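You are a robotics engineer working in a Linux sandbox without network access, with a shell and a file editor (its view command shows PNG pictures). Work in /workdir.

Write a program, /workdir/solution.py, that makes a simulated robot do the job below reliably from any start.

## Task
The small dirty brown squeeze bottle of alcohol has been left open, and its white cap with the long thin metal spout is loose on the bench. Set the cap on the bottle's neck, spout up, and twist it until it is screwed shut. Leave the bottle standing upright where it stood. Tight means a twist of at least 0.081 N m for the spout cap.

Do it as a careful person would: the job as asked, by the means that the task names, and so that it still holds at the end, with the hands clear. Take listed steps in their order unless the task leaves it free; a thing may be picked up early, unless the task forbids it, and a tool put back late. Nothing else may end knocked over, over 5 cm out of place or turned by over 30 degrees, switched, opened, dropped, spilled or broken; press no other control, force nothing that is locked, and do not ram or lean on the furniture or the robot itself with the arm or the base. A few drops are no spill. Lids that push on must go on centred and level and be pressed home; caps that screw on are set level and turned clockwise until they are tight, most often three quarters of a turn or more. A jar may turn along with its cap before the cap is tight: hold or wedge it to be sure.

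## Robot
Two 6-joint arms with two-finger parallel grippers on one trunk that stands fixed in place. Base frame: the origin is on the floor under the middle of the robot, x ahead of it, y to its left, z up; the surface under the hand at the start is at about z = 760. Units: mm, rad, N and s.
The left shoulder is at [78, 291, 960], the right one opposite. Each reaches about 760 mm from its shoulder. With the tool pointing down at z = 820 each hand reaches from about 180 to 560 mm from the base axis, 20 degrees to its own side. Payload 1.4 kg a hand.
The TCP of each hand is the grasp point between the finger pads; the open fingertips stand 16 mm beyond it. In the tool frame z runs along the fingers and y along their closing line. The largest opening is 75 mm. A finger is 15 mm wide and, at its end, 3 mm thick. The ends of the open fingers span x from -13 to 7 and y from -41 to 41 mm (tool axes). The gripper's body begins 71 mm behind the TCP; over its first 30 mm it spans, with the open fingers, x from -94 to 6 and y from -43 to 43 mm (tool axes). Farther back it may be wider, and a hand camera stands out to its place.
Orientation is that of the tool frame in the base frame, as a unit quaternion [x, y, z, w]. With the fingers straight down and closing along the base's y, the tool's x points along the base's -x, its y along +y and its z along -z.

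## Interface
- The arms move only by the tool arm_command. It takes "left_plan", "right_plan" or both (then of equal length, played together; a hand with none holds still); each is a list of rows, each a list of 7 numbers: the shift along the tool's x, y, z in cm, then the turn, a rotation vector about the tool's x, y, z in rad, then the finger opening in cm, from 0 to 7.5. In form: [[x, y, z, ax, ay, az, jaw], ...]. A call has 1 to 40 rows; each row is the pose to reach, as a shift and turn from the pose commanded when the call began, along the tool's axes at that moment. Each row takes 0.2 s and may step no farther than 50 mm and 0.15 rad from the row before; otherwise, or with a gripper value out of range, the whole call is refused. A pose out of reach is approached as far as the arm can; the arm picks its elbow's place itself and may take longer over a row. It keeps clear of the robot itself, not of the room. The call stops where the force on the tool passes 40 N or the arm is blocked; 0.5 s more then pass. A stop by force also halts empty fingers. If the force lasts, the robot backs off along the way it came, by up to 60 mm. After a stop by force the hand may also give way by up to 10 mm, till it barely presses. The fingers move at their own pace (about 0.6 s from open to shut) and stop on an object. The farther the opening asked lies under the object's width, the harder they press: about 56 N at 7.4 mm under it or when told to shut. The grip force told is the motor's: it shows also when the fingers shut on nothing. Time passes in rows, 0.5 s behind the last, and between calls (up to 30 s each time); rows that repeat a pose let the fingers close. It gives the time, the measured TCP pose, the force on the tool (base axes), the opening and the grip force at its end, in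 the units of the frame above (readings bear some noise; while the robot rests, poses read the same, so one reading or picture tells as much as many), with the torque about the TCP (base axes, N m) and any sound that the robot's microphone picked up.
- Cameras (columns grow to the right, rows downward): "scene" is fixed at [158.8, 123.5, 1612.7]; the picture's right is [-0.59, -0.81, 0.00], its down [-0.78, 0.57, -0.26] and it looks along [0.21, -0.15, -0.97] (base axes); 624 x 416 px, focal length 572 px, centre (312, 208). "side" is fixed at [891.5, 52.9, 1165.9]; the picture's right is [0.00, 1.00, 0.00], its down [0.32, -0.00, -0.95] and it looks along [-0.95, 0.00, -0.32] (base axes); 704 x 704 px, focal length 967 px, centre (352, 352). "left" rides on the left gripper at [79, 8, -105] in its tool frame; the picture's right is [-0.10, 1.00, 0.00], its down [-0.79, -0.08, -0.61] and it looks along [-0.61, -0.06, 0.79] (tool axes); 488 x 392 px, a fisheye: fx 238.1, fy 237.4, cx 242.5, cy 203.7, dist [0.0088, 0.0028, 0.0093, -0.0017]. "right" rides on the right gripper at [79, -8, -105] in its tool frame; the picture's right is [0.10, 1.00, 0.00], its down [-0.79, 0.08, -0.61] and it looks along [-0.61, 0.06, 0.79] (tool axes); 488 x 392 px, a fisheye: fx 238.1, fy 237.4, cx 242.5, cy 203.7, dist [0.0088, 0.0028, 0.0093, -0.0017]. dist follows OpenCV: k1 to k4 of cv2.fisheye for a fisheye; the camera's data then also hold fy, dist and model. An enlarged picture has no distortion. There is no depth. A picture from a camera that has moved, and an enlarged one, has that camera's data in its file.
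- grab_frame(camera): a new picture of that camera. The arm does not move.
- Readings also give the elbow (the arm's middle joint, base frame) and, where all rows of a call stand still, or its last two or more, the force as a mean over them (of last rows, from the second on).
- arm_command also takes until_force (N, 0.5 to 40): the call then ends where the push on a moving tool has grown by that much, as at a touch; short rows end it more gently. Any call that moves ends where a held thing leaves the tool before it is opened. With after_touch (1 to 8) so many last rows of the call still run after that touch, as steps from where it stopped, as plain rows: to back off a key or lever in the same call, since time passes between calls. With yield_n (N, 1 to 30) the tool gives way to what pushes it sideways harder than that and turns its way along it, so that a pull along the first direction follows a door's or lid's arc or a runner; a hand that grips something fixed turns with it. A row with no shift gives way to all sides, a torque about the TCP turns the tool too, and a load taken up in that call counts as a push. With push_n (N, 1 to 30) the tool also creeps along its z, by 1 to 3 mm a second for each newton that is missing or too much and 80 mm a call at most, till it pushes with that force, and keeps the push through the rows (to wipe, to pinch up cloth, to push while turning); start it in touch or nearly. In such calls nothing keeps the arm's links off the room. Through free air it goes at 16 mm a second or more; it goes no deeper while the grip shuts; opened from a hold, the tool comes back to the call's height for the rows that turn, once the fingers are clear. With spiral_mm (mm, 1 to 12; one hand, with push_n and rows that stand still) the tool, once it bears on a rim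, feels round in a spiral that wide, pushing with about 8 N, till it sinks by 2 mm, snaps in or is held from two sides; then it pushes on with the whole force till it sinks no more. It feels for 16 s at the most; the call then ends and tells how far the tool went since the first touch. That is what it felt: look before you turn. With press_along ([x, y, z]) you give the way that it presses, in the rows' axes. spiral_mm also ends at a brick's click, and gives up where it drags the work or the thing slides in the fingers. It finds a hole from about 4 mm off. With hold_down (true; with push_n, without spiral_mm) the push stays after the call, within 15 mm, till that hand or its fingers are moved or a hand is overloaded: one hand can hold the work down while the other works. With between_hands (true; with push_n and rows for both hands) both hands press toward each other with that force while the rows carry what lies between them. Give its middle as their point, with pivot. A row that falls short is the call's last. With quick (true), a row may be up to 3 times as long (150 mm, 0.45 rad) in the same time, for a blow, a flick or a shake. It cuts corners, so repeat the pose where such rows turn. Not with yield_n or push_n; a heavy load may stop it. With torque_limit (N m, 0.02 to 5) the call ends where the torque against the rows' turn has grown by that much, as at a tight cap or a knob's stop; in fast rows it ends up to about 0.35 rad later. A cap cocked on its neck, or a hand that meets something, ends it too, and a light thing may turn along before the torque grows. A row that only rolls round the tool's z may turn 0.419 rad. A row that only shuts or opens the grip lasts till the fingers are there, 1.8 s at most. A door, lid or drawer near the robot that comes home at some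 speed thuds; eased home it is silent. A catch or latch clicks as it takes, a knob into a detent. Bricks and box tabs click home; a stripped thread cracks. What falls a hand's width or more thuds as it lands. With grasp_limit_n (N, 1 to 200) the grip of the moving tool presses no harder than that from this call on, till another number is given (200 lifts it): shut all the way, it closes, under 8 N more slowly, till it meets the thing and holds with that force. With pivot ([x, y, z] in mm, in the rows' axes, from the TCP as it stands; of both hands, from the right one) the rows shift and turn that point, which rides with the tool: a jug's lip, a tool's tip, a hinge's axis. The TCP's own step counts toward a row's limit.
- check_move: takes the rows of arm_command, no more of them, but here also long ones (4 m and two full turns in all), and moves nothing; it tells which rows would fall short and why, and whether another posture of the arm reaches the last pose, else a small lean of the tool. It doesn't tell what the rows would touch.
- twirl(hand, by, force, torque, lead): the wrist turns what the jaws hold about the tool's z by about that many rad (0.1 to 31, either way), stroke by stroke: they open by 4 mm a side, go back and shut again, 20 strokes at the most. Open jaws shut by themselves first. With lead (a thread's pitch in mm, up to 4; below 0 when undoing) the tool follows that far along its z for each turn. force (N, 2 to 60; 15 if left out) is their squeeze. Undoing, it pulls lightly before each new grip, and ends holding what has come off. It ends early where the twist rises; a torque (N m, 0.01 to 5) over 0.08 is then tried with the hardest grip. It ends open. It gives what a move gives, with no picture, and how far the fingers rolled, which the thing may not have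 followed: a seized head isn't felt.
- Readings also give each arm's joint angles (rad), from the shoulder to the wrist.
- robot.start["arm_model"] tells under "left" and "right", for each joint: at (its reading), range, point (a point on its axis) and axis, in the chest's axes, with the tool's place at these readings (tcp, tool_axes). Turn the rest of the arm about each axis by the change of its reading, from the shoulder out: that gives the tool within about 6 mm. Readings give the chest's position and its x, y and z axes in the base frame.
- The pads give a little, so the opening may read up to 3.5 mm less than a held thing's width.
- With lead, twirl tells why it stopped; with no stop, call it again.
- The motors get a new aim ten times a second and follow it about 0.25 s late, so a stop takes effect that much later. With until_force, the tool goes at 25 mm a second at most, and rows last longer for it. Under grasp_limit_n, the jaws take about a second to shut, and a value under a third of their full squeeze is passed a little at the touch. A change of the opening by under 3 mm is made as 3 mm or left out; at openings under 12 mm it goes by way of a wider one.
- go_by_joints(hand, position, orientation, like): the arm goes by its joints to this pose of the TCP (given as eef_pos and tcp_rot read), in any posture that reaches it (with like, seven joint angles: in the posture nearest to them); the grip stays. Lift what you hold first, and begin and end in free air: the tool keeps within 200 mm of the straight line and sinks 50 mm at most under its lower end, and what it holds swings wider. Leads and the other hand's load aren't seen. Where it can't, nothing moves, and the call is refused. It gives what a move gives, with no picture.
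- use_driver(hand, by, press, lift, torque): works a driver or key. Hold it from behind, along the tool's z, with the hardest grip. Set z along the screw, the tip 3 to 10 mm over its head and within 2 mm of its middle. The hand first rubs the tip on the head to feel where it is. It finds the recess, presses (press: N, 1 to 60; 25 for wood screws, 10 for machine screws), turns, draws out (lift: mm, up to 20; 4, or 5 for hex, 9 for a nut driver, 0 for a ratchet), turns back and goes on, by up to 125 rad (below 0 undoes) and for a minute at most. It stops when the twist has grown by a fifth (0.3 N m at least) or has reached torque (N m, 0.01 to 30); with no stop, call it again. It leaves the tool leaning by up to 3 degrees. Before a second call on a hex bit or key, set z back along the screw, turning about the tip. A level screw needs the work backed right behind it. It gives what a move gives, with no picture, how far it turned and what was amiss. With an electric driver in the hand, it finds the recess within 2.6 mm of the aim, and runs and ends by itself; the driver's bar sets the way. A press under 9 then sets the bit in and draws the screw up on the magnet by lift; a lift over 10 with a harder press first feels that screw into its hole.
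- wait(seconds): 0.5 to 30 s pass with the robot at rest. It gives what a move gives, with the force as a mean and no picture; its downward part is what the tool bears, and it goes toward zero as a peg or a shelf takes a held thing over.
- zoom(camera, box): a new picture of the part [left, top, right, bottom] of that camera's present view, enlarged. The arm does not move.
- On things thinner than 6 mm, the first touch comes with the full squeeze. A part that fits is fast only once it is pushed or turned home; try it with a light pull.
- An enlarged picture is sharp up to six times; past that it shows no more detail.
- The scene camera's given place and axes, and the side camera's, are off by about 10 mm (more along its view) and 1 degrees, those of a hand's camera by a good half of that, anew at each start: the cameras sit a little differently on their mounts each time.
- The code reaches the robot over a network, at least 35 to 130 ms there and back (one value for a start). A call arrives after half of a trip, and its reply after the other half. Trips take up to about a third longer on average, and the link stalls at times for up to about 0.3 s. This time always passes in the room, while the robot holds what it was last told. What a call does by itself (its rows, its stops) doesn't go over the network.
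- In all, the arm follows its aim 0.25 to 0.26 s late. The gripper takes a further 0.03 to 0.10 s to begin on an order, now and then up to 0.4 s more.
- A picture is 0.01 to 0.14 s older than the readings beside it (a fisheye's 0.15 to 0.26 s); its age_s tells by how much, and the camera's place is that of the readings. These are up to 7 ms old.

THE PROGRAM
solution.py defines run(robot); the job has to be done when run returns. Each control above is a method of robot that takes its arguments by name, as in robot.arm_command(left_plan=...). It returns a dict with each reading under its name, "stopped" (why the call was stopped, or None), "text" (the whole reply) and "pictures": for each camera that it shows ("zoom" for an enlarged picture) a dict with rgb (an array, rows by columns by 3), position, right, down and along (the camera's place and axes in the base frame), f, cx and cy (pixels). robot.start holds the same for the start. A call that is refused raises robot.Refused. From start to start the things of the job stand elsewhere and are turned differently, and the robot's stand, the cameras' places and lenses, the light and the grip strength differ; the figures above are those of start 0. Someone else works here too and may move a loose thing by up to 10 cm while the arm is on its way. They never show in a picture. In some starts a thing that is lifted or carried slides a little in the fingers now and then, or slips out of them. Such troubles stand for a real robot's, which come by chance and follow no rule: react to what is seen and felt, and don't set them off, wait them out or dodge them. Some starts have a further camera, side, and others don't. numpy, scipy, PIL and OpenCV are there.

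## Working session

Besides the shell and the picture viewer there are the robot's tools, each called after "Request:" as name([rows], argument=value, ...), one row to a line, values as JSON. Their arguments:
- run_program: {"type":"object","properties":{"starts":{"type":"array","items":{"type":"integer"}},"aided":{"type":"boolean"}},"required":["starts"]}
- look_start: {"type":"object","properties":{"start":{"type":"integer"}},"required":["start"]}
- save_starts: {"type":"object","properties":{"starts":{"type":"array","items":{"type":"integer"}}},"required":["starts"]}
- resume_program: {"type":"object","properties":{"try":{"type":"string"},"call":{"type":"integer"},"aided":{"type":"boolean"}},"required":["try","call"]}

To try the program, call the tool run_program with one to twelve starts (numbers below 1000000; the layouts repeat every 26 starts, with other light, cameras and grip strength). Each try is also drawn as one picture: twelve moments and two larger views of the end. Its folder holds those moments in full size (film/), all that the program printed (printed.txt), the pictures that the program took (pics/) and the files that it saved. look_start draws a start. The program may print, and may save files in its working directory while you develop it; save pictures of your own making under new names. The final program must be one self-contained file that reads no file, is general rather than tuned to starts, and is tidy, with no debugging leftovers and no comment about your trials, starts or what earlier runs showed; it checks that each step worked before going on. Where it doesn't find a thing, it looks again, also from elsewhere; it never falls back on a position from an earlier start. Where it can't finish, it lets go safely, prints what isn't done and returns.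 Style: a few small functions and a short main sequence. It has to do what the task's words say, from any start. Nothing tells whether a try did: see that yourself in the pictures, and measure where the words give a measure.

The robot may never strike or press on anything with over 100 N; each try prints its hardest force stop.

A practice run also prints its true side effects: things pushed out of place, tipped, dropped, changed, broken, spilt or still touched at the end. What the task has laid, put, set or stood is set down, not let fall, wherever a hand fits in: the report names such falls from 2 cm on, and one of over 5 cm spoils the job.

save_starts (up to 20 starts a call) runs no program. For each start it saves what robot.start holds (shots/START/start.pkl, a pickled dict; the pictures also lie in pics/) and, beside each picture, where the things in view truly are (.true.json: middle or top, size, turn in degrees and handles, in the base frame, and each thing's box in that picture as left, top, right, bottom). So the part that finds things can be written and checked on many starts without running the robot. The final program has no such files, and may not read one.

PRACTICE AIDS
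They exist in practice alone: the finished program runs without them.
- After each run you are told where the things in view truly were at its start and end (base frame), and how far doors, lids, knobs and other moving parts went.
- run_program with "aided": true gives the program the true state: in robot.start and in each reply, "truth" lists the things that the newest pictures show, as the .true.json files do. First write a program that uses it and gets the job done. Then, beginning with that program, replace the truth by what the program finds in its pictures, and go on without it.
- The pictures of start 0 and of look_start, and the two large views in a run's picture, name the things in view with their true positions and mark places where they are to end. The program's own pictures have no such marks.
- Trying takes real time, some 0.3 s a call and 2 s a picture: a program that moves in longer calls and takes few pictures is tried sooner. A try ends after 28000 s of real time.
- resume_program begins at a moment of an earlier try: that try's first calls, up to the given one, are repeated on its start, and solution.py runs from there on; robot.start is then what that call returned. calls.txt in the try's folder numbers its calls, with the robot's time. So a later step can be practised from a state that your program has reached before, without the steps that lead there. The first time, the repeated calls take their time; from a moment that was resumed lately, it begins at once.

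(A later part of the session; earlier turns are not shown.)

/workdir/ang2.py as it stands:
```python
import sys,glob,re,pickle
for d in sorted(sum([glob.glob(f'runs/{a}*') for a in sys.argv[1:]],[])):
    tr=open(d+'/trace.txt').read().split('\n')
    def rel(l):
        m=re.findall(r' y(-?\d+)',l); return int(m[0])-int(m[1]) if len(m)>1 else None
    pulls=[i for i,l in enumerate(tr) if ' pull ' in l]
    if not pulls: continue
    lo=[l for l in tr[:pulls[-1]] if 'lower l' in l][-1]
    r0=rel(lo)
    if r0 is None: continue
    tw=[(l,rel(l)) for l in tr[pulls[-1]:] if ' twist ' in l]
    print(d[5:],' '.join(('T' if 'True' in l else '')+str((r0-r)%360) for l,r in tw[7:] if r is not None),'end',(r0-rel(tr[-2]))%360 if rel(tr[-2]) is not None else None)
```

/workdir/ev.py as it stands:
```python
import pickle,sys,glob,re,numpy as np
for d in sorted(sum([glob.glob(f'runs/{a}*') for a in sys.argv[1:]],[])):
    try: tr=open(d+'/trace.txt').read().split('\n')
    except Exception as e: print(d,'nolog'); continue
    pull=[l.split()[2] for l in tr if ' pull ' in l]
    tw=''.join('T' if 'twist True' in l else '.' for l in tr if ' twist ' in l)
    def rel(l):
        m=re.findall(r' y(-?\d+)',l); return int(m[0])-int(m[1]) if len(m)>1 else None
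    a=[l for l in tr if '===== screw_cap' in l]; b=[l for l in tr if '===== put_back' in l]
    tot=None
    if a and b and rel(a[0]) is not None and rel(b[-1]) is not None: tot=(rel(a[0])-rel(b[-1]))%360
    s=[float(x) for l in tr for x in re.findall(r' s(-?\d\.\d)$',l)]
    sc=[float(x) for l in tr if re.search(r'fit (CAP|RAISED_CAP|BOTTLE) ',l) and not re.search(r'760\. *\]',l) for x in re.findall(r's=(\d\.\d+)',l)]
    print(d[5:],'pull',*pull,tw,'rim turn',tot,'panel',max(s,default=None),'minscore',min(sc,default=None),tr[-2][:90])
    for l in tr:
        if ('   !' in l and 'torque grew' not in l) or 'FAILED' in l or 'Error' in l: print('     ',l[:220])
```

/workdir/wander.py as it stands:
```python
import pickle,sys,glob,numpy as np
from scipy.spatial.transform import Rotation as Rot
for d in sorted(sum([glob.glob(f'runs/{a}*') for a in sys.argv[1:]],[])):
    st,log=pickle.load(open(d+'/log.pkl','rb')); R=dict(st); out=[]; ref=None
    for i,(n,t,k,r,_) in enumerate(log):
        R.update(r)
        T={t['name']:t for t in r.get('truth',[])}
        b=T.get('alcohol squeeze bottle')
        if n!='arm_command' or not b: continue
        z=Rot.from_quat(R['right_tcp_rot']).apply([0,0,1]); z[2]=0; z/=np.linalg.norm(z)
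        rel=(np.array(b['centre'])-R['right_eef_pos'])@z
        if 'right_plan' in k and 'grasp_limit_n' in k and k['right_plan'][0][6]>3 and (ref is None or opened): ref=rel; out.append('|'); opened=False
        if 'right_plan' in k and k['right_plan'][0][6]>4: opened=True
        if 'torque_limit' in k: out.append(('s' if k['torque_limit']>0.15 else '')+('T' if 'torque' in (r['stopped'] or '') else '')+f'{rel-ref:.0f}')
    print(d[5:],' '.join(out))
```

```bash
cd /workdir && ls && cat prog.py
```

```text
ang.py
ang2.py
dev
ev.py
fb.py
fb2.py
fe.py
fe2.py
fe3.py
g2.py
gr.py
grip.py
ik2.py
ik3.py
jl.py
jumps.py
mont.py
notes.py
panel.py
pics
prog.py
pull2.py
refit.py
rf.py
runs
sd.py
seatcall.py
sheet.py
shots
slips.py
slips2.py
solution.py
start0
strokes.py
t1.py
t10.py
t11.py
t12.py
t13.py
t14.py
t15.py
t16.py
t17.py
t18.py
t19.py
t2.py
t20.py
t21.py
t22.py
t23.py
t24.py
t25.py
t26.py
t27.py
t28.py
t3.py
t4.py
t5.py
t6.py
t7.py
t8.py
t9.py
tab.py
tc.py
tl.py
v
wander.py
zv.py
"""Screws the spout cap onto the squeeze bottle.

The left hand takes the cap. The right hand brings the bottle to where both wrists have room and
holds it there while the left one sets the cap on and twists it tight, then puts it back.
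The arms' readings are coarse, so each hand finds its true pose from the grain of the bench.
Units are mm, N and degrees; places are in the base frame as the scene camera sees it.
"""
from contextlib import suppress

import cv2
import numpy as np
from scipy.optimize import least_squares
from scipy.spatial.transform import Rotation as Rot

BENCH = 760.0
UP = np.array([0.0, 0.0, 1.0])
SHOULDER = np.array([78.0, 291.0])
REACH = 620.0
PARKED = np.array([255.0, 340.0, 975.0])
OPEN = 75.0
PAST_RIM = 32.0
SEAT = 87 * UP
TIP = np.array([-4.0, 0.0, 16.0])
LOOKOUTS = np.array([(300.0, 30.0, 940.0), (300.0, 160.0, 940.0), (350.0, 100.0, 940.0)])
ATTEMPTS = 5


class Failed(Exception):
    """A step did not work."""


def unit(vector):
    return np.asarray(vector, float) / np.linalg.norm(vector)


def sideways(vector):
    return float(np.hypot(vector[0], vector[1]))


# ---------------------------------------------------------------- pictures

class View:
    """A picture and its camera's pose; the rotation's columns are right, down and along."""

    def __init__(self, picture, position=None, rotation=None):
        if position is None:
            position = np.array(picture["position"], float)
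            rotation = Rot.from_matrix(np.column_stack([picture[k] for k in ("right", "down", "along")]))
        self.picture, self.rgb = picture, picture["rgb"]
        self.position, self.rotation = position, rotation
        self.focal = np.array([picture["f"], picture.get("fy", picture["f"])])
        self.centre = np.array([picture["cx"], picture["cy"]]) - 0.5

    def project(self, points):
        d = (np.asarray(points, float) - self.position) @ self.rotation.as_matrix()
        if self.picture.get("model") != "fisheye":
            return self.centre + self.focal * d[..., :2] / np.maximum(d[..., 2:], 1e-3)
        radius = np.maximum(np.hypot(d[..., 0], d[..., 1]), 1e-9)
        angle = np.arctan2(radius, d[..., 2])
        bent = angle * np.polyval([*self.picture["dist"][::-1], 1], angle ** 2)
        return self.centre + self.focal * d[..., :2] * (bent / radius)[..., None]

    def sample(self, points):
        pixels = self.project(points).astype(np.float32)
        return cv2.remap(self.rgb, pixels[..., 0], pixels[..., 1], cv2.INTER_LINEAR)


def grain(rgb):
    """The fine pattern of the bare wood in a top view of the bench, and the mask of that wood."""
    image = rgb.astype(np.float32) + 1
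    r, g, b = cv2.split(np.log(cv2.GaussianBlur(image, (0, 0), 1.5)))
    wood = rgb.min(2) > 0
    middle = wood & (np.abs(np.linspace(-1, 1, rgb.shape[1])) < 0.33)
    for quality, margin in ((r - b, 0.38), (r - g, 0.19), (r, 1.4)):
        wood &= quality > np.percentile(quality[middle], 80) - margin
    wood = cv2.morphologyEx(wood.astype(np.uint8), cv2.MORPH_CLOSE, np.ones((5, 5), np.uint8))
    wood = cv2.erode(wood, np.ones((7, 7), np.uint8)).astype(np.float32)
    light = np.log(image.mean(2)) * wood
    fine, coarse = (cv2.GaussianBlur(light, (0, 0), s) / (cv2.GaussianBlur(wood, (0, 0), s) + 1e-4)
                    for s in (1.2, 6))
    return np.clip(fine - coarse, -0.15, 0.15) * wood, wood


class BenchMap:
    """The bench top from above, made from the scene camera's picture."""
    CELL, PATCH = 0.75, 22

    def __init__(self, scene):
        x, y = np.meshgrid(np.arange(200, 700, self.CELL), np.arange(-450, 300, self.CELL))
        self.points = np.dstack([x, y, np.full_like(x, BENCH)])
        self.grain, self.wood = grain(scene.sample(self.points))

    def matches(self, view, reach):
        """Pairs of bench points: where the view puts a patch of grain, and where the map has it."""
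        seen, wood = grain(view.sample(self.points))
        ray = self.points - view.position
        wood *= (ray ** 2).sum(2) < -3 * ray[..., 2] * view.focal[0]
        half, wide, pairs = self.PATCH, self.PATCH + reach, []
        for i in range(wide, seen.shape[0] - wide, half):
            for j in range(wide, seen.shape[1] - wide, half):
                patch = np.s_[i - half:i + half + 1, j - half:j + half + 1]
                if wood[patch].mean() < 0.8 or self.wood[patch].mean() < 0.5:
                    continue
                around = self.grain[i - wide:i + wide + 1, j - wide:j + wide + 1]
                score = cv2.matchTemplate(around, seen[patch], cv2.TM_CCOEFF_NORMED)
                _, best, _, (u, v) = cv2.minMaxLoc(score)
                if best > 0.5 and 0 < u < 2 * reach and 0 < v < 2 * reach:
                    before, peak, after = np.array([score[v, u - 1:u + 2], score[v - 1:v + 2, u]]).T
                    shift = np.array([u, v]) - reach + 0.5 * (before - after) / (before - 2 * peak + after - 1e-9)
                    pairs.append((self.points[i, j], self.points[i, j] + [*shift * self.CELL, 0]))
        return np.array(pairs).reshape(-1, 2, 3)

    def locate(self, view):
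        """The view with the camera pose that lays its grain on the map's, or None."""
        for reach in (100, 8, 4):
            pairs = self.matches(view, reach)
            if reach > 8 and len(pairs) >= 12:
                agree = cv2.findHomography(pairs[:, 0, :2], pairs[:, 1, :2], cv2.RANSAC, 2.0)[1]
                pairs = pairs[agree.ravel() > 0]
            if len(pairs) < 12:
                return None

            def misfit(change):
                eye = view.position + change[:3]
                rays = Rot.from_rotvec(change[3:]).apply(pairs[:, 0] - view.position)
                return (eye + rays * (BENCH - eye[2]) / rays[:, 2:] - pairs[:, 1])[:, :2].ravel()

            change = least_squares(misfit, np.zeros(6), loss="soft_l1" if reach > 8 else "cauchy",
                                   f_scale=0.3, x_scale=[1, 1, 1, 0.005, 0.005, 0.005]).x
            view = View(view.picture, view.position + change[:3], Rot.from_rotvec(change[3:]) * view.rotation)
        return view


class Turned:
    """An upright round thing: its profile as (radius, height) from the foot up, and its sharp corners."""

    def __init__(self, name, profile, sharp=()):
        self.name, self.profile, self.sharp = name, np.array(profile, float), sharp
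        self.top = self.profile[-1, 1] * UP

    def outline(self, eye, step=1.2):
        """Points and tangents on the outline that an eye sees, with the foot at the origin."""
        profile, edges = self.profile, np.diff(self.profile, axis=0)
        normals = edges[:, ::-1] * [1, -1]
        distance, bearing = sideways(eye), np.arctan2(eye[1], eye[0])

        def at(radius, height, angle):
            return np.stack(np.broadcast_arrays(radius * np.cos(angle), radius * np.sin(angle), height), -1)

        def facing(k, angle):
            return (normals[k, 0] * (distance * np.cos(angle - bearing) - profile[k, 0])
                    + normals[k, 1] * (eye[2] - profile[k, 1]) > 0)

        points, tangents = [], []
        for k, ((radius, height), edge, normal) in enumerate(zip(profile, edges, normals)):
            cosine = (normal[0] * radius - normal[1] * (eye[2] - height)) / (normal[0] * distance + 1e-9)
            if abs(cosine) < 1:
                count = max(1, int(np.hypot(*edge) / step / 4))
                r, z = (profile[k] + np.outer((np.arange(count) + 0.5) / count, edge)).T
                for angle in (bearing - np.arccos(cosine), bearing + np.arccos(cosine)):
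                    points.append(at(r, z, angle))
                    tangents.append(at(r + edge[0], z + edge[1], angle) - points[-1])
            if k and edges[k - 1] @ normal > 0:
                angle = np.arange(0, 2 * np.pi, step / radius / (2 if k in self.sharp else 1))
                seen = np.logical_or if k in self.sharp else np.logical_xor
                angle = angle[seen(facing(k - 1, angle), facing(k, angle))]
                points.append(at(radius, height, angle))
                tangents.append(at(1, 0, angle + np.pi / 2))
        return np.vstack(points), np.vstack(tangents)


class Fingertips:
    """The open fingers as their own camera sees them, in the tool frame."""
    top = 16 * UP
    corners = np.array([(-15.5, 37.5, 4), (-4.6, 37.5, 16), (6, 37.5, 16), (6, 40.4, 16),
                        (6.5, 41.4, 8), (6.5, 43.6, -4)])

    def outline(self, eye):
        points = np.linspace(self.corners[:-1], self.corners[1:], 21)[1::2].reshape(-1, 3)
        tangents = np.tile(np.diff(self.corners, axis=0), (10, 1))
        return tuple(np.vstack([half, half * [1, -1, 1]]) for half in (points, tangents))


BODY = [(0, 0), (16, 0), (17.3, 2.5), (17.3, 64), (16.6, 69), (14.8, 73), (11.8, 76.3)]
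BOTTLE = Turned("bottle", BODY + [(7.95, 78.3), (7.95, 84), (0, 84)], sharp=(8,))
CAPPED_BOTTLE = Turned("bottle", BODY + [(10.7, 77), (10.7, 84), (8.9, 87.2), (0, 87.2)])
CAP = Turned("cap", [(0, 0), (9.75, 0), (9.75, 1.2), (8.9, 2.2), (0, 2.2)])
RAISED_CAP = Turned("cap", [(0, -9), (10.1, -9), (10.7, -8), (10.7, -1), (9.75, 1.2), (8.9, 2.2), (0, 2.2)])


def edge_scores(view, shape, foot, shifts, width):
    """For each shift of the shape, how well its outline lies on edges of that width (0 to 1)."""
    points, tangents = shape.outline(view.position - foot)
    points = points + foot
    along = view.project(points + 0.01 * tangents) - view.project(points)
    pixels = max(1.0, width * view.focal[0] / np.linalg.norm(view.position - foot))
    across = pixels * along[:, ::-1] * [1, -1] / np.linalg.norm(along, axis=1)[:, None]
    image = np.log(cv2.GaussianBlur(view.rgb.astype(np.float32), (0, 0), 0.5 * pixels) + 12)
    seen = view.project(points + shifts[:, None])
    one, other = (cv2.remap(image, (seen + side).astype(np.float32), None, cv2.INTER_LINEAR,
                            borderMode=cv2.BORDER_REPLICATE) for side in (across, -across))
    contrast = np.linalg.norm(one - other, axis=2)
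    return (contrast / (contrast + 0.3)).mean(1)


def fit(view, shape, foot, reach, depth=0.0):
    """The shape's foot, within reach sideways and depth along the line of sight, and its score."""
    sight, gone = unit(foot + shape.top - view.position), 0.0
    for wide, deep in ((reach, depth), (max(reach / 4, 2.5), depth), (1.6, depth), (0.6, depth / 3), (0.2, depth / 9)):
        flat = np.linspace(-wide, wide, 17)
        steps = np.unique(np.clip(gone + np.linspace(-deep, deep, 9), -depth, depth)) - gone
        x, y, t = (grid.ravel() for grid in np.meshgrid(flat, flat, steps))
        shifts = np.column_stack([x, y, 0 * x]) + np.outer(t, sight)
        scores = edge_scores(view, shape, foot, shifts, max(wide / 7, 0.15))
        foot, gone = foot + shifts[scores.argmax()], gone + t[scores.argmax()]
    return foot, scores.max()


def share(mask, radius):
    """The share of each cell's surroundings that the mask covers."""
    kernel = cv2.getStructuringElement(cv2.MORPH_ELLIPSE, (2 * radius + 1,) * 2).astype(np.float32)
    return cv2.filter2D(mask.astype(np.float32), -1, kernel / kernel.sum())


def find(view, shape, shoulder):
    """The foot of the cap or the bottle within reach, told by its colour on bare wood and its outline, or None."""
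    x, y = np.meshgrid(np.arange(250, 650, 1.5), np.arange(-380, 260, 1.5))
    feet = np.dstack([x, y, np.full_like(x, BENCH)])
    rgb = view.sample(feet + 0.6 * shape.top)
    colour = np.log(rgb.astype(np.float32) + 8)
    r, g, b = cv2.split(colour - np.median(colour[grain(rgb)[1] > 0], axis=0))
    pale, tint = b - r, np.abs(g - (r + b) / 2)
    wood = (np.abs(pale) < 0.14) & (tint < 0.06) & (r > -0.9)
    white = (pale > 0.3) & (tint < 0.1) & (r > -0.1)
    brown = (pale > 0.12) & (pale < 0.45) & (tint < 0.06) & (np.abs(r + 0.5) < 0.6)
    if shape is CAP:
        best, alike = 0.19, share(white, 6) * share(wood, 16)
    else:
        best, alike = 0.11, share(brown | white if shape is CAPPED_BOTTLE else brown, 10) * share(wood, 27)
    alike = cv2.GaussianBlur(alike, (0, 0), 1.5)
    peaks = (alike == cv2.dilate(alike, np.ones((21, 21)))) & (alike > best)
    peaks &= np.hypot(x - shoulder[0], y - shoulder[1]) < REACH
    found = None
    for foot, likeness in zip(feet[peaks], alike[peaks]):
        foot, score = fit(view, shape, foot, 14)
        if score ** 2 * likeness > best:
            best, found = score ** 2 * likeness, foot
    return found


# ---------------------------------------------------------------- the robot

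def tool(yaw, lean):
    """Fingers down with the gripper's body toward yaw, leaning back so that the body goes down."""
    return Rot.from_euler("ZY", [yaw, 180 + lean], degrees=True)


class Rig:
    """The robot, its newest readings, the map of the bench and how far the job has got."""

    def __init__(self, robot):
        self.robot, self.readings, self.map = robot, robot.start, None
        self.left, self.right = Capper(self, "left", 1), Holder(self, "right", -1)
        self.home = self.spot = self.aside = self.seat = None
        self.capped = self.tight = False

    def bottle(self):
        return CAPPED_BOTTLE if self.capped else BOTTLE

    def grab(self, camera):
        return self.robot.grab_frame(camera=camera)["pictures"][camera]

    def zoom(self, camera, pixel, half):
        size = np.array(self.robot.start["pictures"][camera]["rgb"].shape[1::-1])
        middle = np.clip(pixel, half, size - half)
        box = [int(edge) for edge in (*(middle - half), *(middle + half))]
        return self.robot.zoom(camera=camera, box=box)["pictures"]["zoom"]


class Hand:
    """One arm. Its poses are the readings, put right by the last look at the bench."""

    def __init__(self, rig, name, side):
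        self.rig, self.name, self.side = rig, name, side
        self.shoulder = SHOULDER * [1, side]
        self.jaw, self.load, self.ground = OPEN, None, BENCH
        self.offset, self.twist = np.zeros(3), Rot.identity()
        camera = View(rig.robot.start["pictures"][name])
        self.mount = self.given_mount = self.in_tool(camera.position), self.pose()[1].inv() * camera.rotation

    def reading(self, what):
        return np.array(self.rig.readings[f"{self.name}_{what}"])

    def pose(self):
        return self.reading("eef_pos") + self.offset, self.twist * Rot.from_quat(self.reading("tcp_rot"))

    def place_of(self, point):
        """Where a point that rides with the tool is."""
< truncated lines 368-412 >
... about there, from a close picture."""
        view = self.view(self.zoom(foot + 0.7 * shape.top, 55 if shape.name == "cap" else 80))
        fits = [fit(view, shape, foot, wide, depth) for wide in (reach, reach / 2)]
        foot, score = max(fits, key=lambda found: found[1])
        if score < 0.35:
            raise Failed(f"the {shape.name} is not where it was expected")
        return foot

    def play(self, rows, **options):
        """Runs rows of (shift, turn) in base axes; gives the reason for a harmless stop, if any."""
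        to_tool = self.pose()[1].inv()
        plan = [[*map(float, to_tool.apply(shift) / 10), *map(float, to_tool.apply(turn)), self.jaw / 10]
                for shift, turn in rows]
        self.rig.readings = self.rig.robot.arm_command(**{f"{self.name}_plan": plan}, **options)
        stopped = self.rig.readings["stopped"] or ""
        if stopped and "torque" not in stopped and "held thing" not in stopped:
            raise Failed(f"the {self.name} hand was stopped: {stopped}")
        return stopped

    def move(self, shift, turn=np.zeros(3), step=30):
        count = int(np.clip(np.ceil(max(np.linalg.norm(shift) / step, np.linalg.norm(turn) / 0.12)), 1, 40))
        self.play([(shift * k / count, turn * k / count) for k in range(1, count + 1)])
        self.check_hold()

    def error(self, position, rotation):
        now, turned = self.pose()
        return position - now, (rotation * turned.inv()).as_rotvec()

    def go(self, position, rotation, step=30):
        self.move(*self.error(position, rotation), step)

    def settle(self, position, rotation, near=1.0, level=2.0):
        """Takes up what the soft joints leave of a move."""
        for _ in range(10):
            shift, turn = self.error(position, rotation)
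            if sideways(shift) < near and abs(shift[2]) < level and np.linalg.norm(turn) < 0.02:
                return
            self.move(0.8 * shift, 0.8 * turn, step=10)
        if np.linalg.norm(self.error(position, rotation)[0]) > 2 * level:
            raise Failed(f"the {self.name} hand does not get to its place")

    def rise(self, height):
        """Goes straight up till the fingertips are that high over the bench."""
        for _ in range(3):
            missing = BENCH + height - self.place_of(TIP)[2]
            if missing <= 0:
                return
            self.move((missing + 12) * UP, step=15)
        raise Failed(f"the {self.name} hand does not get clear")

    def park(self):
        self.go(PARKED * [1, self.side, 1], tool(90 * self.side, 0))

    def go_to_lookout(self, lookout):
        self.go(lookout * [1, self.side, 1], tool(0, 0))

    def open(self, jaw):
        self.jaw, self.load = jaw, None
        self.play([(np.zeros(3), np.zeros(3))] * 2)

    def grip(self, force, jaw=0.0):
        """Shuts the fingers with that force, no farther than jaw, and tells their opening."""
        self.jaw = jaw
        self.play([(np.zeros(3), np.zeros(3))] * 7, grasp_limit_n=force)
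        return self.reading("finger_gap")

    def take(self, foot):
        self.open(self.narrow)
        self.shut()
        self.load, self.ground = self.in_tool(foot), foot[2]
        self.check_hold()

    def check_hold(self):
        """Shuts the fingers again where the grip has gone slack, and fails if the load is gone."""
        if self.load is not None and not self.holds():
            self.shut()
            if not self.holds():
                self.load = None
                raise Failed(f"the {self.name} hand has lost its hold")

    def twist_about(self, axis, angle, rows, sink, **options):
        """Swings the tool about the upright line through a place; anticlockwise is positive."""
        arm = self.pose()[0] - axis
        parts = np.outer(np.arange(1, rows + 1) / rows, UP)
        return self.play([(Rot.from_rotvec(turn).apply(arm) - arm - sink * part, turn)
                          for part, turn in zip(parts, np.radians(angle) * parts)], **options)

    def pose_with_load(self, place):
        rotation = self.pose_over(place, 0)[1]
        return place - rotation.apply(self.load), rotation

    def carry(self, place):
        """Carries the load there in short stretches: up first, then across, down last."""
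        position, rotation = self.pose_with_load(place)
        over = np.maximum(position[2], self.pose()[0][2]) * UP + position * [1, 1, 0]
        self.move((self.error(over, rotation)[0][2] + 6) * UP, step=8)
        for _ in range(20):
            shift, turn = self.error(over, rotation)
            if sideways(shift) < 5:
                if over[2] - position[2] > 10:
                    self.go(position, rotation, step=8)
                return
            part = min(1.0, 40 / sideways(shift))
            self.move(shift * [part, part, 0.7], part * turn, step=7)
        raise Failed(f"the {self.name} hand does not get to its place")

    def lower(self, place, press):
        """Steers the load straight down on a place, then bears on it till the joints give by press mm.

        Gives the strain: the part of the way that was asked for and not made."""
        asked = self.pose()[0]
        for _ in range(60):
            shift = place - self.place_of(self.load)
            press -= 2 * (shift[2] > -2.5)
            if press < 0 or self.pose()[0][2] - asked[2] > 24:
                break
            step = shift * [0.7, 0.7, 0] - 2 * UP
            self.move(step)
            asked = asked + step
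        return asked - self.pose()[0]


class Capper(Hand):
    """The hand for the cap. It works with the lowest corner of its fingers."""
    yaw, lean, point = 115, 25, TIP
    heights, spread, narrow = (110, 60, 14), 30, 16

    def shut(self):
        self.grip(30)

    def holds(self):
        return 1.5 < self.reading("finger_gap") < 9 and self.reading("grip_force") > 10


class Holder(Hand):
    """The hand for the bottle. It shuts only a little under the bottle's width, so as not to squeeze it."""
    yaw, lean, point = -109, 51, np.array([3.3, 0.0, -5.0])
    heights, spread, narrow = (165, 105, 55), OPEN, 45

    def shut(self):
        if self.grip(14, jaw=32) < 32.6:
            self.grip(9, jaw=28)

    def holds(self):
        return self.reading("finger_gap") < 38 and self.reading("grip_force") > 3


# ---------------------------------------------------------------- the steps

def sight(hand, shape):
    """Where a thing stands, as the scene camera shows it or else the hand's own from a few places."""
    for lookout in (None, *LOOKOUTS):
        if lookout is None:
            view = View(hand.rig.grab("scene"))
        else:
            hand.go_to_lookout(lookout)
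            view = hand.look()
        foot = None if view is None else find(view, shape, hand.shoulder)
        if foot is not None:
            return foot
    raise Failed(f"the {shape.name} is nowhere to be seen")


def close_in(hand, shape, foot):
    """Measures a thing that stands between the open fingers, centres them and takes it."""
    hand.look()
    foot = hand.measure(shape, foot, reach=10)
    hand.settle(*hand.pose_over(foot, hand.heights[-1]))
    hand.take(foot)
    return foot


def pick_up(hand, shape, foot):
    """Comes down on a standing thing, measuring it anew on the way, and takes it. Gives its foot."""
    for height in hand.heights[:-1]:
        hand.go(*hand.pose_over(foot, height))
        if hand.look() is None:
            raise Failed(f"the {hand.name} camera does not know the bench")
        foot = hand.measure(shape, foot, reach=12)
        hand.jaw = hand.spread
    hand.settle(*hand.pose_over(foot, hand.heights[-1]))
    return close_in(hand, shape, foot)


def release(hand, place):
    """Stands the load down on a place below it, eases off and opens the fingers. Gives its foot."""
    foot = np.array([*place[:2], hand.ground])
    hand.look()
    strain = hand.lower(foot, press=6)
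    hand.move(-0.7 * strain, step=4)
    hand.open(hand.spread)
    return foot


def set_down(hand, place):
    """Carries the load there just clear of the bench and lets it stand. Gives its foot."""
    hand.carry(np.array([*place[:2], hand.ground + 10]))
    return release(hand, place)


def take_anew(hand, shape):
    """Lets the load right itself on the bench and takes it again."""
    close_in(hand, shape, release(hand, hand.place_of(hand.load)))


def withdraw(hand):
    hand.rise(150)
    hand.jaw = OPEN
    hand.park()


def survey(rig):
    """Maps the bench with the hands out of the way, and lets each hand find its true pose."""
    withdraw(rig.left)
    withdraw(rig.right)
    rig.map = BenchMap(View(rig.grab("scene")))
    for hand in (rig.left, rig.right):
        hand.calibrate()
        hand.park()


def take_cap(rig):
    """Takes the cap and holds it beside the spot for the work, which is near where it stood."""
    cap = pick_up(rig.left, CAP, sight(rig.left, CAP))
    if rig.spot is None:
        x, y, _ = rig.right.offset
        rig.spot = np.array([np.clip(cap[0] - 10, x + 385, x + 415), y + 60, cap[2]])
        rig.aside = rig.spot + [-10, 100, 0]
    rig.left.carry(rig.aside + 12 * UP)


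def take_bottle(rig):
    foot = pick_up(rig.right, rig.bottle(), sight(rig.right, rig.bottle()))
    if rig.home is None:
        rig.home = foot


def bring_bottle(rig):
    """Stands the bottle on the spot for the work and takes it anew there."""
    close_in(rig.right, rig.bottle(), set_down(rig.right, rig.spot))


def steady_bottle(rig):
    """Holds the bottle down on the bench and measures the cap's seat on its neck."""
    right = rig.right
    right.move(-8 * UP, step=2)
    right.look()
    rig.seat = right.measure(rig.bottle(), right.place_of(right.load)) + SEAT


def start_thread(left, right, neck):
    """Lowers the cap on the neck, steered by the holding hand's camera, and twists it a little."""
    for height in (18, 8):
        left.lower(right.place_of(neck) + height * UP, press=0)
        left.load = left.in_tool(right.measure(RAISED_CAP, left.place_of(left.load)))
    left.lower(right.place_of(neck), press=10)
    left.twist_about(left.place_of(left.load), -30, 6, sink=4)


def has_caught(left, right):
    """Pulls lightly at the cap. Tells whether the hand on the bottle comes along, and then eases off."""
    cap, bottle = left.pose()[0][2], right.pose()[0][2]
    for _ in range(15):
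        left.move(4 * UP)
        right.check_hold()
        if right.pose()[0][2] > bottle + 1.5:
            break
        if left.pose()[0][2] > cap + 20:
            return False
    for _ in range(8):
        if left.pose()[0][2] > cap + 1:
            left.move(-4 * UP)
    return True


def seat_cap(rig):
    """Brings the cap over the neck and sets it on till it catches on the thread."""
    left, right = rig.left, rig.right
    neck = right.in_tool(rig.seat)
    left.load = left.in_tool(left.measure(RAISED_CAP, left.place_of(left.load), depth=12))
    for _ in range(4):
        left.carry(right.place_of(neck) + 30 * UP)
        left.go(*left.pose_with_load(right.place_of(neck) + 30 * UP))
        left.look()
        start_thread(left, right, neck)
        if has_caught(left, right):
            rig.capped, left.load = True, None
            return
        left.twist_about(left.place_of(left.load), 30, 6, sink=0)
    raise Failed("the cap did not catch on the thread")


def return_to_cap(hand, seat):
    """Brings the empty fingers down round the spout of a cap that is on already."""
    hand.go(*hand.pose_over(seat, 63))
    hand.look()
    hand.settle(*hand.pose_over(seat, 14))


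def grip_rim(hand, foot):
    """Takes the cap by its rim; gives its foot."""
    foot, height = hand.measure(RAISED_CAP, foot), -4
    for _ in range(3):
        hand.settle(*hand.pose_over(foot, height), near=1.5, level=1.5)
        gap = hand.grip(42)
        if 16 < gap < 21.5:
            return foot
        height += -2 if gap < 12 else 2
        hand.open(PAST_RIM)
    raise Failed("the fingers do not get the cap's rim")


def tighten(rig, strokes, angle, torque):
    """Twists the cap clockwise, stroke by stroke. Tells whether two strokes in a row met that torque."""
    hand, stops = rig.left, 0
    hand.open(PAST_RIM)
    for _ in range(strokes):
        rig.seat = grip_rim(hand, rig.seat)
        stopped = hand.twist_about(rig.seat, -angle, 14, sink=3, torque_limit=torque)
        hand.open(PAST_RIM)
        hand.go(*hand.pose_over(rig.seat, -4))
        if stopped:
            rig.right.move(-5 * UP, step=2)
        stops = stops + ("torque" in stopped) if stopped else 0
        if stops == 2:
            return True
    return False


def snug_cap(rig):
    """Gives the cap a few harder strokes and tells whether they met their torque.

    The bottle creeps in the fingers where it turns along, so it is taken anew afterwards."""
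    snug = tighten(rig, strokes=3, angle=18, torque=0.2)
    rig.left.open(40)
    withdraw(rig.left)
    take_anew(rig.right, CAPPED_BOTTLE)
    return snug


def screw_cap(rig):
    """Twists the cap till it meets more than the twist asked for, then snugs it home."""
    if not tighten(rig, strokes=25, angle=30, torque=0.1):
        raise Failed("the cap did not come tight")
    if not snug_cap(rig):
        steady_bottle(rig)
        return_to_cap(rig.left, rig.seat)
        snug_cap(rig)
    rig.tight = True


def put_back(rig):
    """Stands the bottle where it stood."""
    set_down(rig.right, rig.home)
    withdraw(rig.right)
    if sideways(sight(rig.right, CAPPED_BOTTLE) - rig.home) > 20:
        raise Failed("the bottle is not where it stood")


def let_go(rig):
    """Stands down what the hands hold, the bottle where it stood, and takes them clear."""
    for hand, place in ((rig.left, rig.aside), (rig.right, rig.home)):
        with suppress(Failed, rig.robot.Refused):
            if hand.load is not None and place is not None:
                set_down(hand, place)
        with suppress(Failed, rig.robot.Refused):
            hand.open(max(hand.jaw, hand.spread))
            withdraw(hand)


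def work(rig):
    """Does what is left of the job."""
    survey(rig)
    if not rig.capped:
        take_cap(rig)
    take_bottle(rig)
    if not rig.tight:
        bring_bottle(rig)
        steady_bottle(rig)
        if rig.capped:
            return_to_cap(rig.left, rig.seat)
        else:
            seat_cap(rig)
        screw_cap(rig)
    put_back(rig)


def run(robot):
    rig = Rig(robot)
    for _ in range(ATTEMPTS):
        try:
            work(rig)
            print("Done: the cap is screwed tight and the bottle stands where it stood.")
            return
        except (Failed, robot.Refused) as trouble:
            print(f"Trouble: {trouble}.")
            let_go(rig)
    if rig.tight:
        print("Not done: the cap is tight, but the bottle is not seen standing where it stood.")
    else:
        print("Not done: the cap is", "on but not tight." if rig.capped else "not on the bottle.")
```

```bash
cd /workdir && sed -n 268,325p prog.py; cp prog.py solution.py; cp prog.py dev/prog_v9.py; ls runs | tail -20
```

```text
        return CAPPED_BOTTLE if self.capped else BOTTLE

    def grab(self, camera):
        return self.robot.grab_frame(camera=camera)["pictures"][camera]

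    def zoom(self, camera, pixel, half):
        size = np.array(self.robot.start["pictures"][camera]["rgb"].shape[1::-1])
        middle = np.clip(pixel, half, size - half)
        box = [int(edge) for edge in (*(middle - half), *(middle + half))]
        return self.robot.zoom(camera=camera, box=box)["pictures"]["zoom"]


class Hand:
    """One arm. Its poses are the readings, put right by the last look at the bench."""

    def __init__(self, rig, name, side):
        self.rig, self.name, self.side = rig, name, side
        self.shoulder = SHOULDER * [1, side]
        self.jaw, self.load, self.ground = OPEN, None, BENCH
        self.offset, self.twist = np.zeros(3), Rot.identity()
        camera = View(rig.robot.start["pictures"][name])
        self.mount = self.given_mount = self.in_tool(camera.position), self.pose()[1].inv() * camera.rotation

    def reading(self, what):
        return np.array(self.rig.readings[f"{self.name}_{what}"])

    def pose(self):
        return self.reading("eef_pos") + self.offset, self.twist * Rot.from_quat(self.reading("tcp_rot"))

    def place_of(self, point):
        """Where a point that rides with the tool is."""
        position, rotation = self.pose()
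        return position + rotation.apply(point)

    def in_tool(self, place):
        position, rotation = self.pose()
        return rotation.inv().apply(place - position)

    def pose_over(self, foot, height):
        """The pose that has the hand's working point on a thing's axis, that high over its foot."""
        x, y = foot[:2] - self.shoulder
        rotation = tool(np.degrees(np.arctan2(y, x)) + self.yaw, self.lean)
        return foot + height * UP - rotation.apply(self.point), rotation

    def view(self, picture):
        return View(picture, self.place_of(self.mount[0]), self.pose()[1] * self.mount[1])

    def zoom(self, place, half):
        pixel = self.view(self.rig.robot.start["pictures"][self.name]).project(place)
        return self.rig.zoom(self.name, pixel, half)

    def calibrate(self):
        """Finds where the camera sits on the hand, from how it sees the open fingertips."""
        best = 0.0
        for lookout in LOOKOUTS:
            self.go_to_lookout(lookout)
            view = View(self.zoom(self.place_of(Fingertips.top), 95), *self.given_mount)
            shift, score = fit(view, Fingertips(), np.zeros(3), 14, depth=22)
057_start33
057_start555019
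058_start18
058_start39
058_start55
058_start555019
058_start81
058_start94
059_start1049
059_start24
059_start38
059_start46
059_start49
059_start60
059_start61
059_start63
059_start7
059_start9
059_start92
059_start99
```

```bash
cd /workdir && for s in ev.py ang2.py wander.py; do echo == $s; timeout 200 python3 $s 059 2>&1 | cut -c1-220 | head -50; done
```

```text
== ev.py
059_start1049 pull True .T.......TT...... rim turn 241 panel 2.9 minscore 0.5 [308] end | cap 446,-102,844 y157 t0 bot 446,-102,760 y167 t0 s-0.0 real 670
      [81]    ! ['stopped in row 3 (right hand): the held thing left the tool; the commanded pose is now the measured one'] | cap 371,151,774 y114 t2 bot 384,62,760 y-158 t0 s2.7
      [131]    ! ['heard: click'] | cap 386,63,847 y71 t1 bot 386,64,760 y-159 t1 s2.7
      [247]    ! ['stopped in row 13 (right hand): the held thing left the tool; the commanded pose is now the measured one'] | cap 395,73,844 y173 t0 bot 395,73,760 y-177 t0 s2.9
059_start24 pull True .........TTTT rim turn 244 panel -0.0 minscore 0.47 [248] end | cap 404,-155,844 y176 t0 bot 404,-155,760 y105 t0 s-0.0 real 521
059_start38 pull True .........TT.....T rim turn 242 panel 2.8 minscore 0.44 [300] end | cap 420,21,844 y127 t0 bot 420,21,760 y-180 t0 s-0.0 real 643
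      [243]    ! ['heard: click'] | cap 390,73,844 y135 t0 bot 390,73,760 y-172 t0 s2.8
      [276]    ! ['stopped in row 7 (right hand): the held thing left the tool; the commanded pose is now the measured one'] | cap 394,73,844 y128 t0 bot 393,73,760 y-179 t0 s2.5
059_start46 pull True .T........TT...... rim turn 242 panel -0.0 minscore 0.53 [298] end | cap 437,-93,844 y149 t0 bot 437,-93,760 y88 t0 s-0.0 real 681
059_start49 pull True .........TTTT rim turn 244 panel 0.8 minscore 0.51 [259] end | cap 449,-131,844 y153 t0 bot 449,-131,760 y-55 t0 s-0.0 real 552
059_start60 pull True .........TTTT rim turn 245 panel -0.0 minscore 0.51 [252] end | cap 410,-67,844 y174 t0 bot 410,-67,760 y-46 t0 s-0.0 real 531
059_start61 pull True .T.......TT...... rim turn 241 panel 2.3 minscore 0.49 [305] end | cap 446,-103,844 y154 t0 bot 446,-103,760 y161 t0 s-0.0 real 654
      [155]    ! ['stopped in row 9 (left hand): the held thing left the tool; the commanded pose is now the measured one'] | cap 389,63,846 y-43 t3 bot 391,65,760 y-168 t3 s1.8
059_start63 pull True .........TT..TTT rim turn 241 panel 2.0 minscore 0.5 [300] end | cap 443,-61,844 y142 t0 bot 443,-61,760 y165 t0 s-0.0 real 631
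059_start7 pull True .........TTTT rim turn 241 panel -0.0 minscore 0.47 [255] end | cap 511,-194,844 y157 t0 bot 511,-194,760 y71 t0 s-0.0 real 553
059_start9 pull True .........TT.TT rim turn 242 panel 2.7 minscore 0.51 [271] end | cap 446,-101,844 y151 t0 bot 446,-101,760 y159 t0 s-0.0 real 579
      [54]    ! ['stopped in row 6 (right hand): the held thing left the tool; the commanded pose is now the measured one'] | cap 372,147,774 y115 t3 bot 445,-101,760 y179 t0 s2.3
      [78]    ! ['stopped in row 4 (right hand): the held thing left the tool; the commanded pose is now the measured one'] | cap 372,147,774 y115 t3 bot 386,65,760 y-160 t0 s2.4
      [197]    ! ['heard: click'] | cap 390,74,850 y176 t2 bot 390,72,765 y-176 t2 s2.7
059_start92 pull True ........TT.TT rim turn 240 panel 2.3 minscore 0.48 [237] end | cap 433,-58,844 y164 t0 bot 433,-58,760 y165 t0 s-0.0 real 513
059_start99 pull True ........TTTT rim turn 243 panel 1.6 minscore 0.51 [230] end | cap 374,-37,844 y-174 t0 bot 374,-37,760 y-7 t0 s-0.0 real 498
== ang2.py
059_start1049 242 T259 T270 271 270 270 270 270 271 end 270
059_start24 259 T262 T264 T271 T270 end 270
059_start38 253 T262 T265 270 271 270 270 271 T270 end 270
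059_start46 236 264 T263 T270 269 269 270 269 269 270 end 270
059_start49 251 T263 T265 T270 T270 end 270
059_start60 261 T264 T266 T270 T269 end 270
059_start61 231 T257 T261 265 267 268 271 271 271 end 270
059_start63 259 T260 T261 268 271 T270 T270 T270 end 270
059_start7 260 T264 T266 T270 T270 end 270
059_start9 258 T264 T268 270 T270 T270 end 270
059_start92 T258 T262 271 T270 T270 end 270
059_start99 T260 T266 T271 T271 end 270
== wander.py
059_start1049 | | T1 1 2 1 2 2 2 2 T2 T3 s2 s2 s2 | s1 s0 s1 |
059_start24 | | 0 0 1 1 1 1 1 1 T1 T0 sT0 sT1 |
059_start38 | | -1 -0 0 0 -0 1 1 0 T-0 T0 s-1 s2 s2 | s-1 s-1 sT-2 |
059_start46 | | T-0 1 1 1 1 1 2 2 2 T1 T1 s0 s1 s0 | s0 s1 s1 |
059_start49 | | -0 -1 0 0 -0 0 -0 1 T0 T0 sT1 sT1 |
059_start60 | | 1 0 1 1 1 1 1 2 T1 T2 sT2 sT2 |
059_start61 | | T2 1 2 2 1 2 2 2 T3 T4 s3 s3 s3 | s-0 s-1 s0 |
059_start63 | | -0 -1 1 -1 -1 0 0 -0 T0 T0 s0 s-0 sT-2 | sT-2 sT-3 |
059_start7 | | 1 1 0 0 0 0 1 0 T-0 T-0 sT-0 sT-1 |
059_start9 | | -0 -0 -1 -0 0 0 0 0 T0 T1 s1 sT0 sT-2 |
059_start92 | | -1 0 -1 -1 -0 -0 -0 T-1 T-1 s-0 sT-1 sT-1 |
059_start99 | | 1 2 1 1 2 2 2 T2 T1 sT2 sT1 |
```

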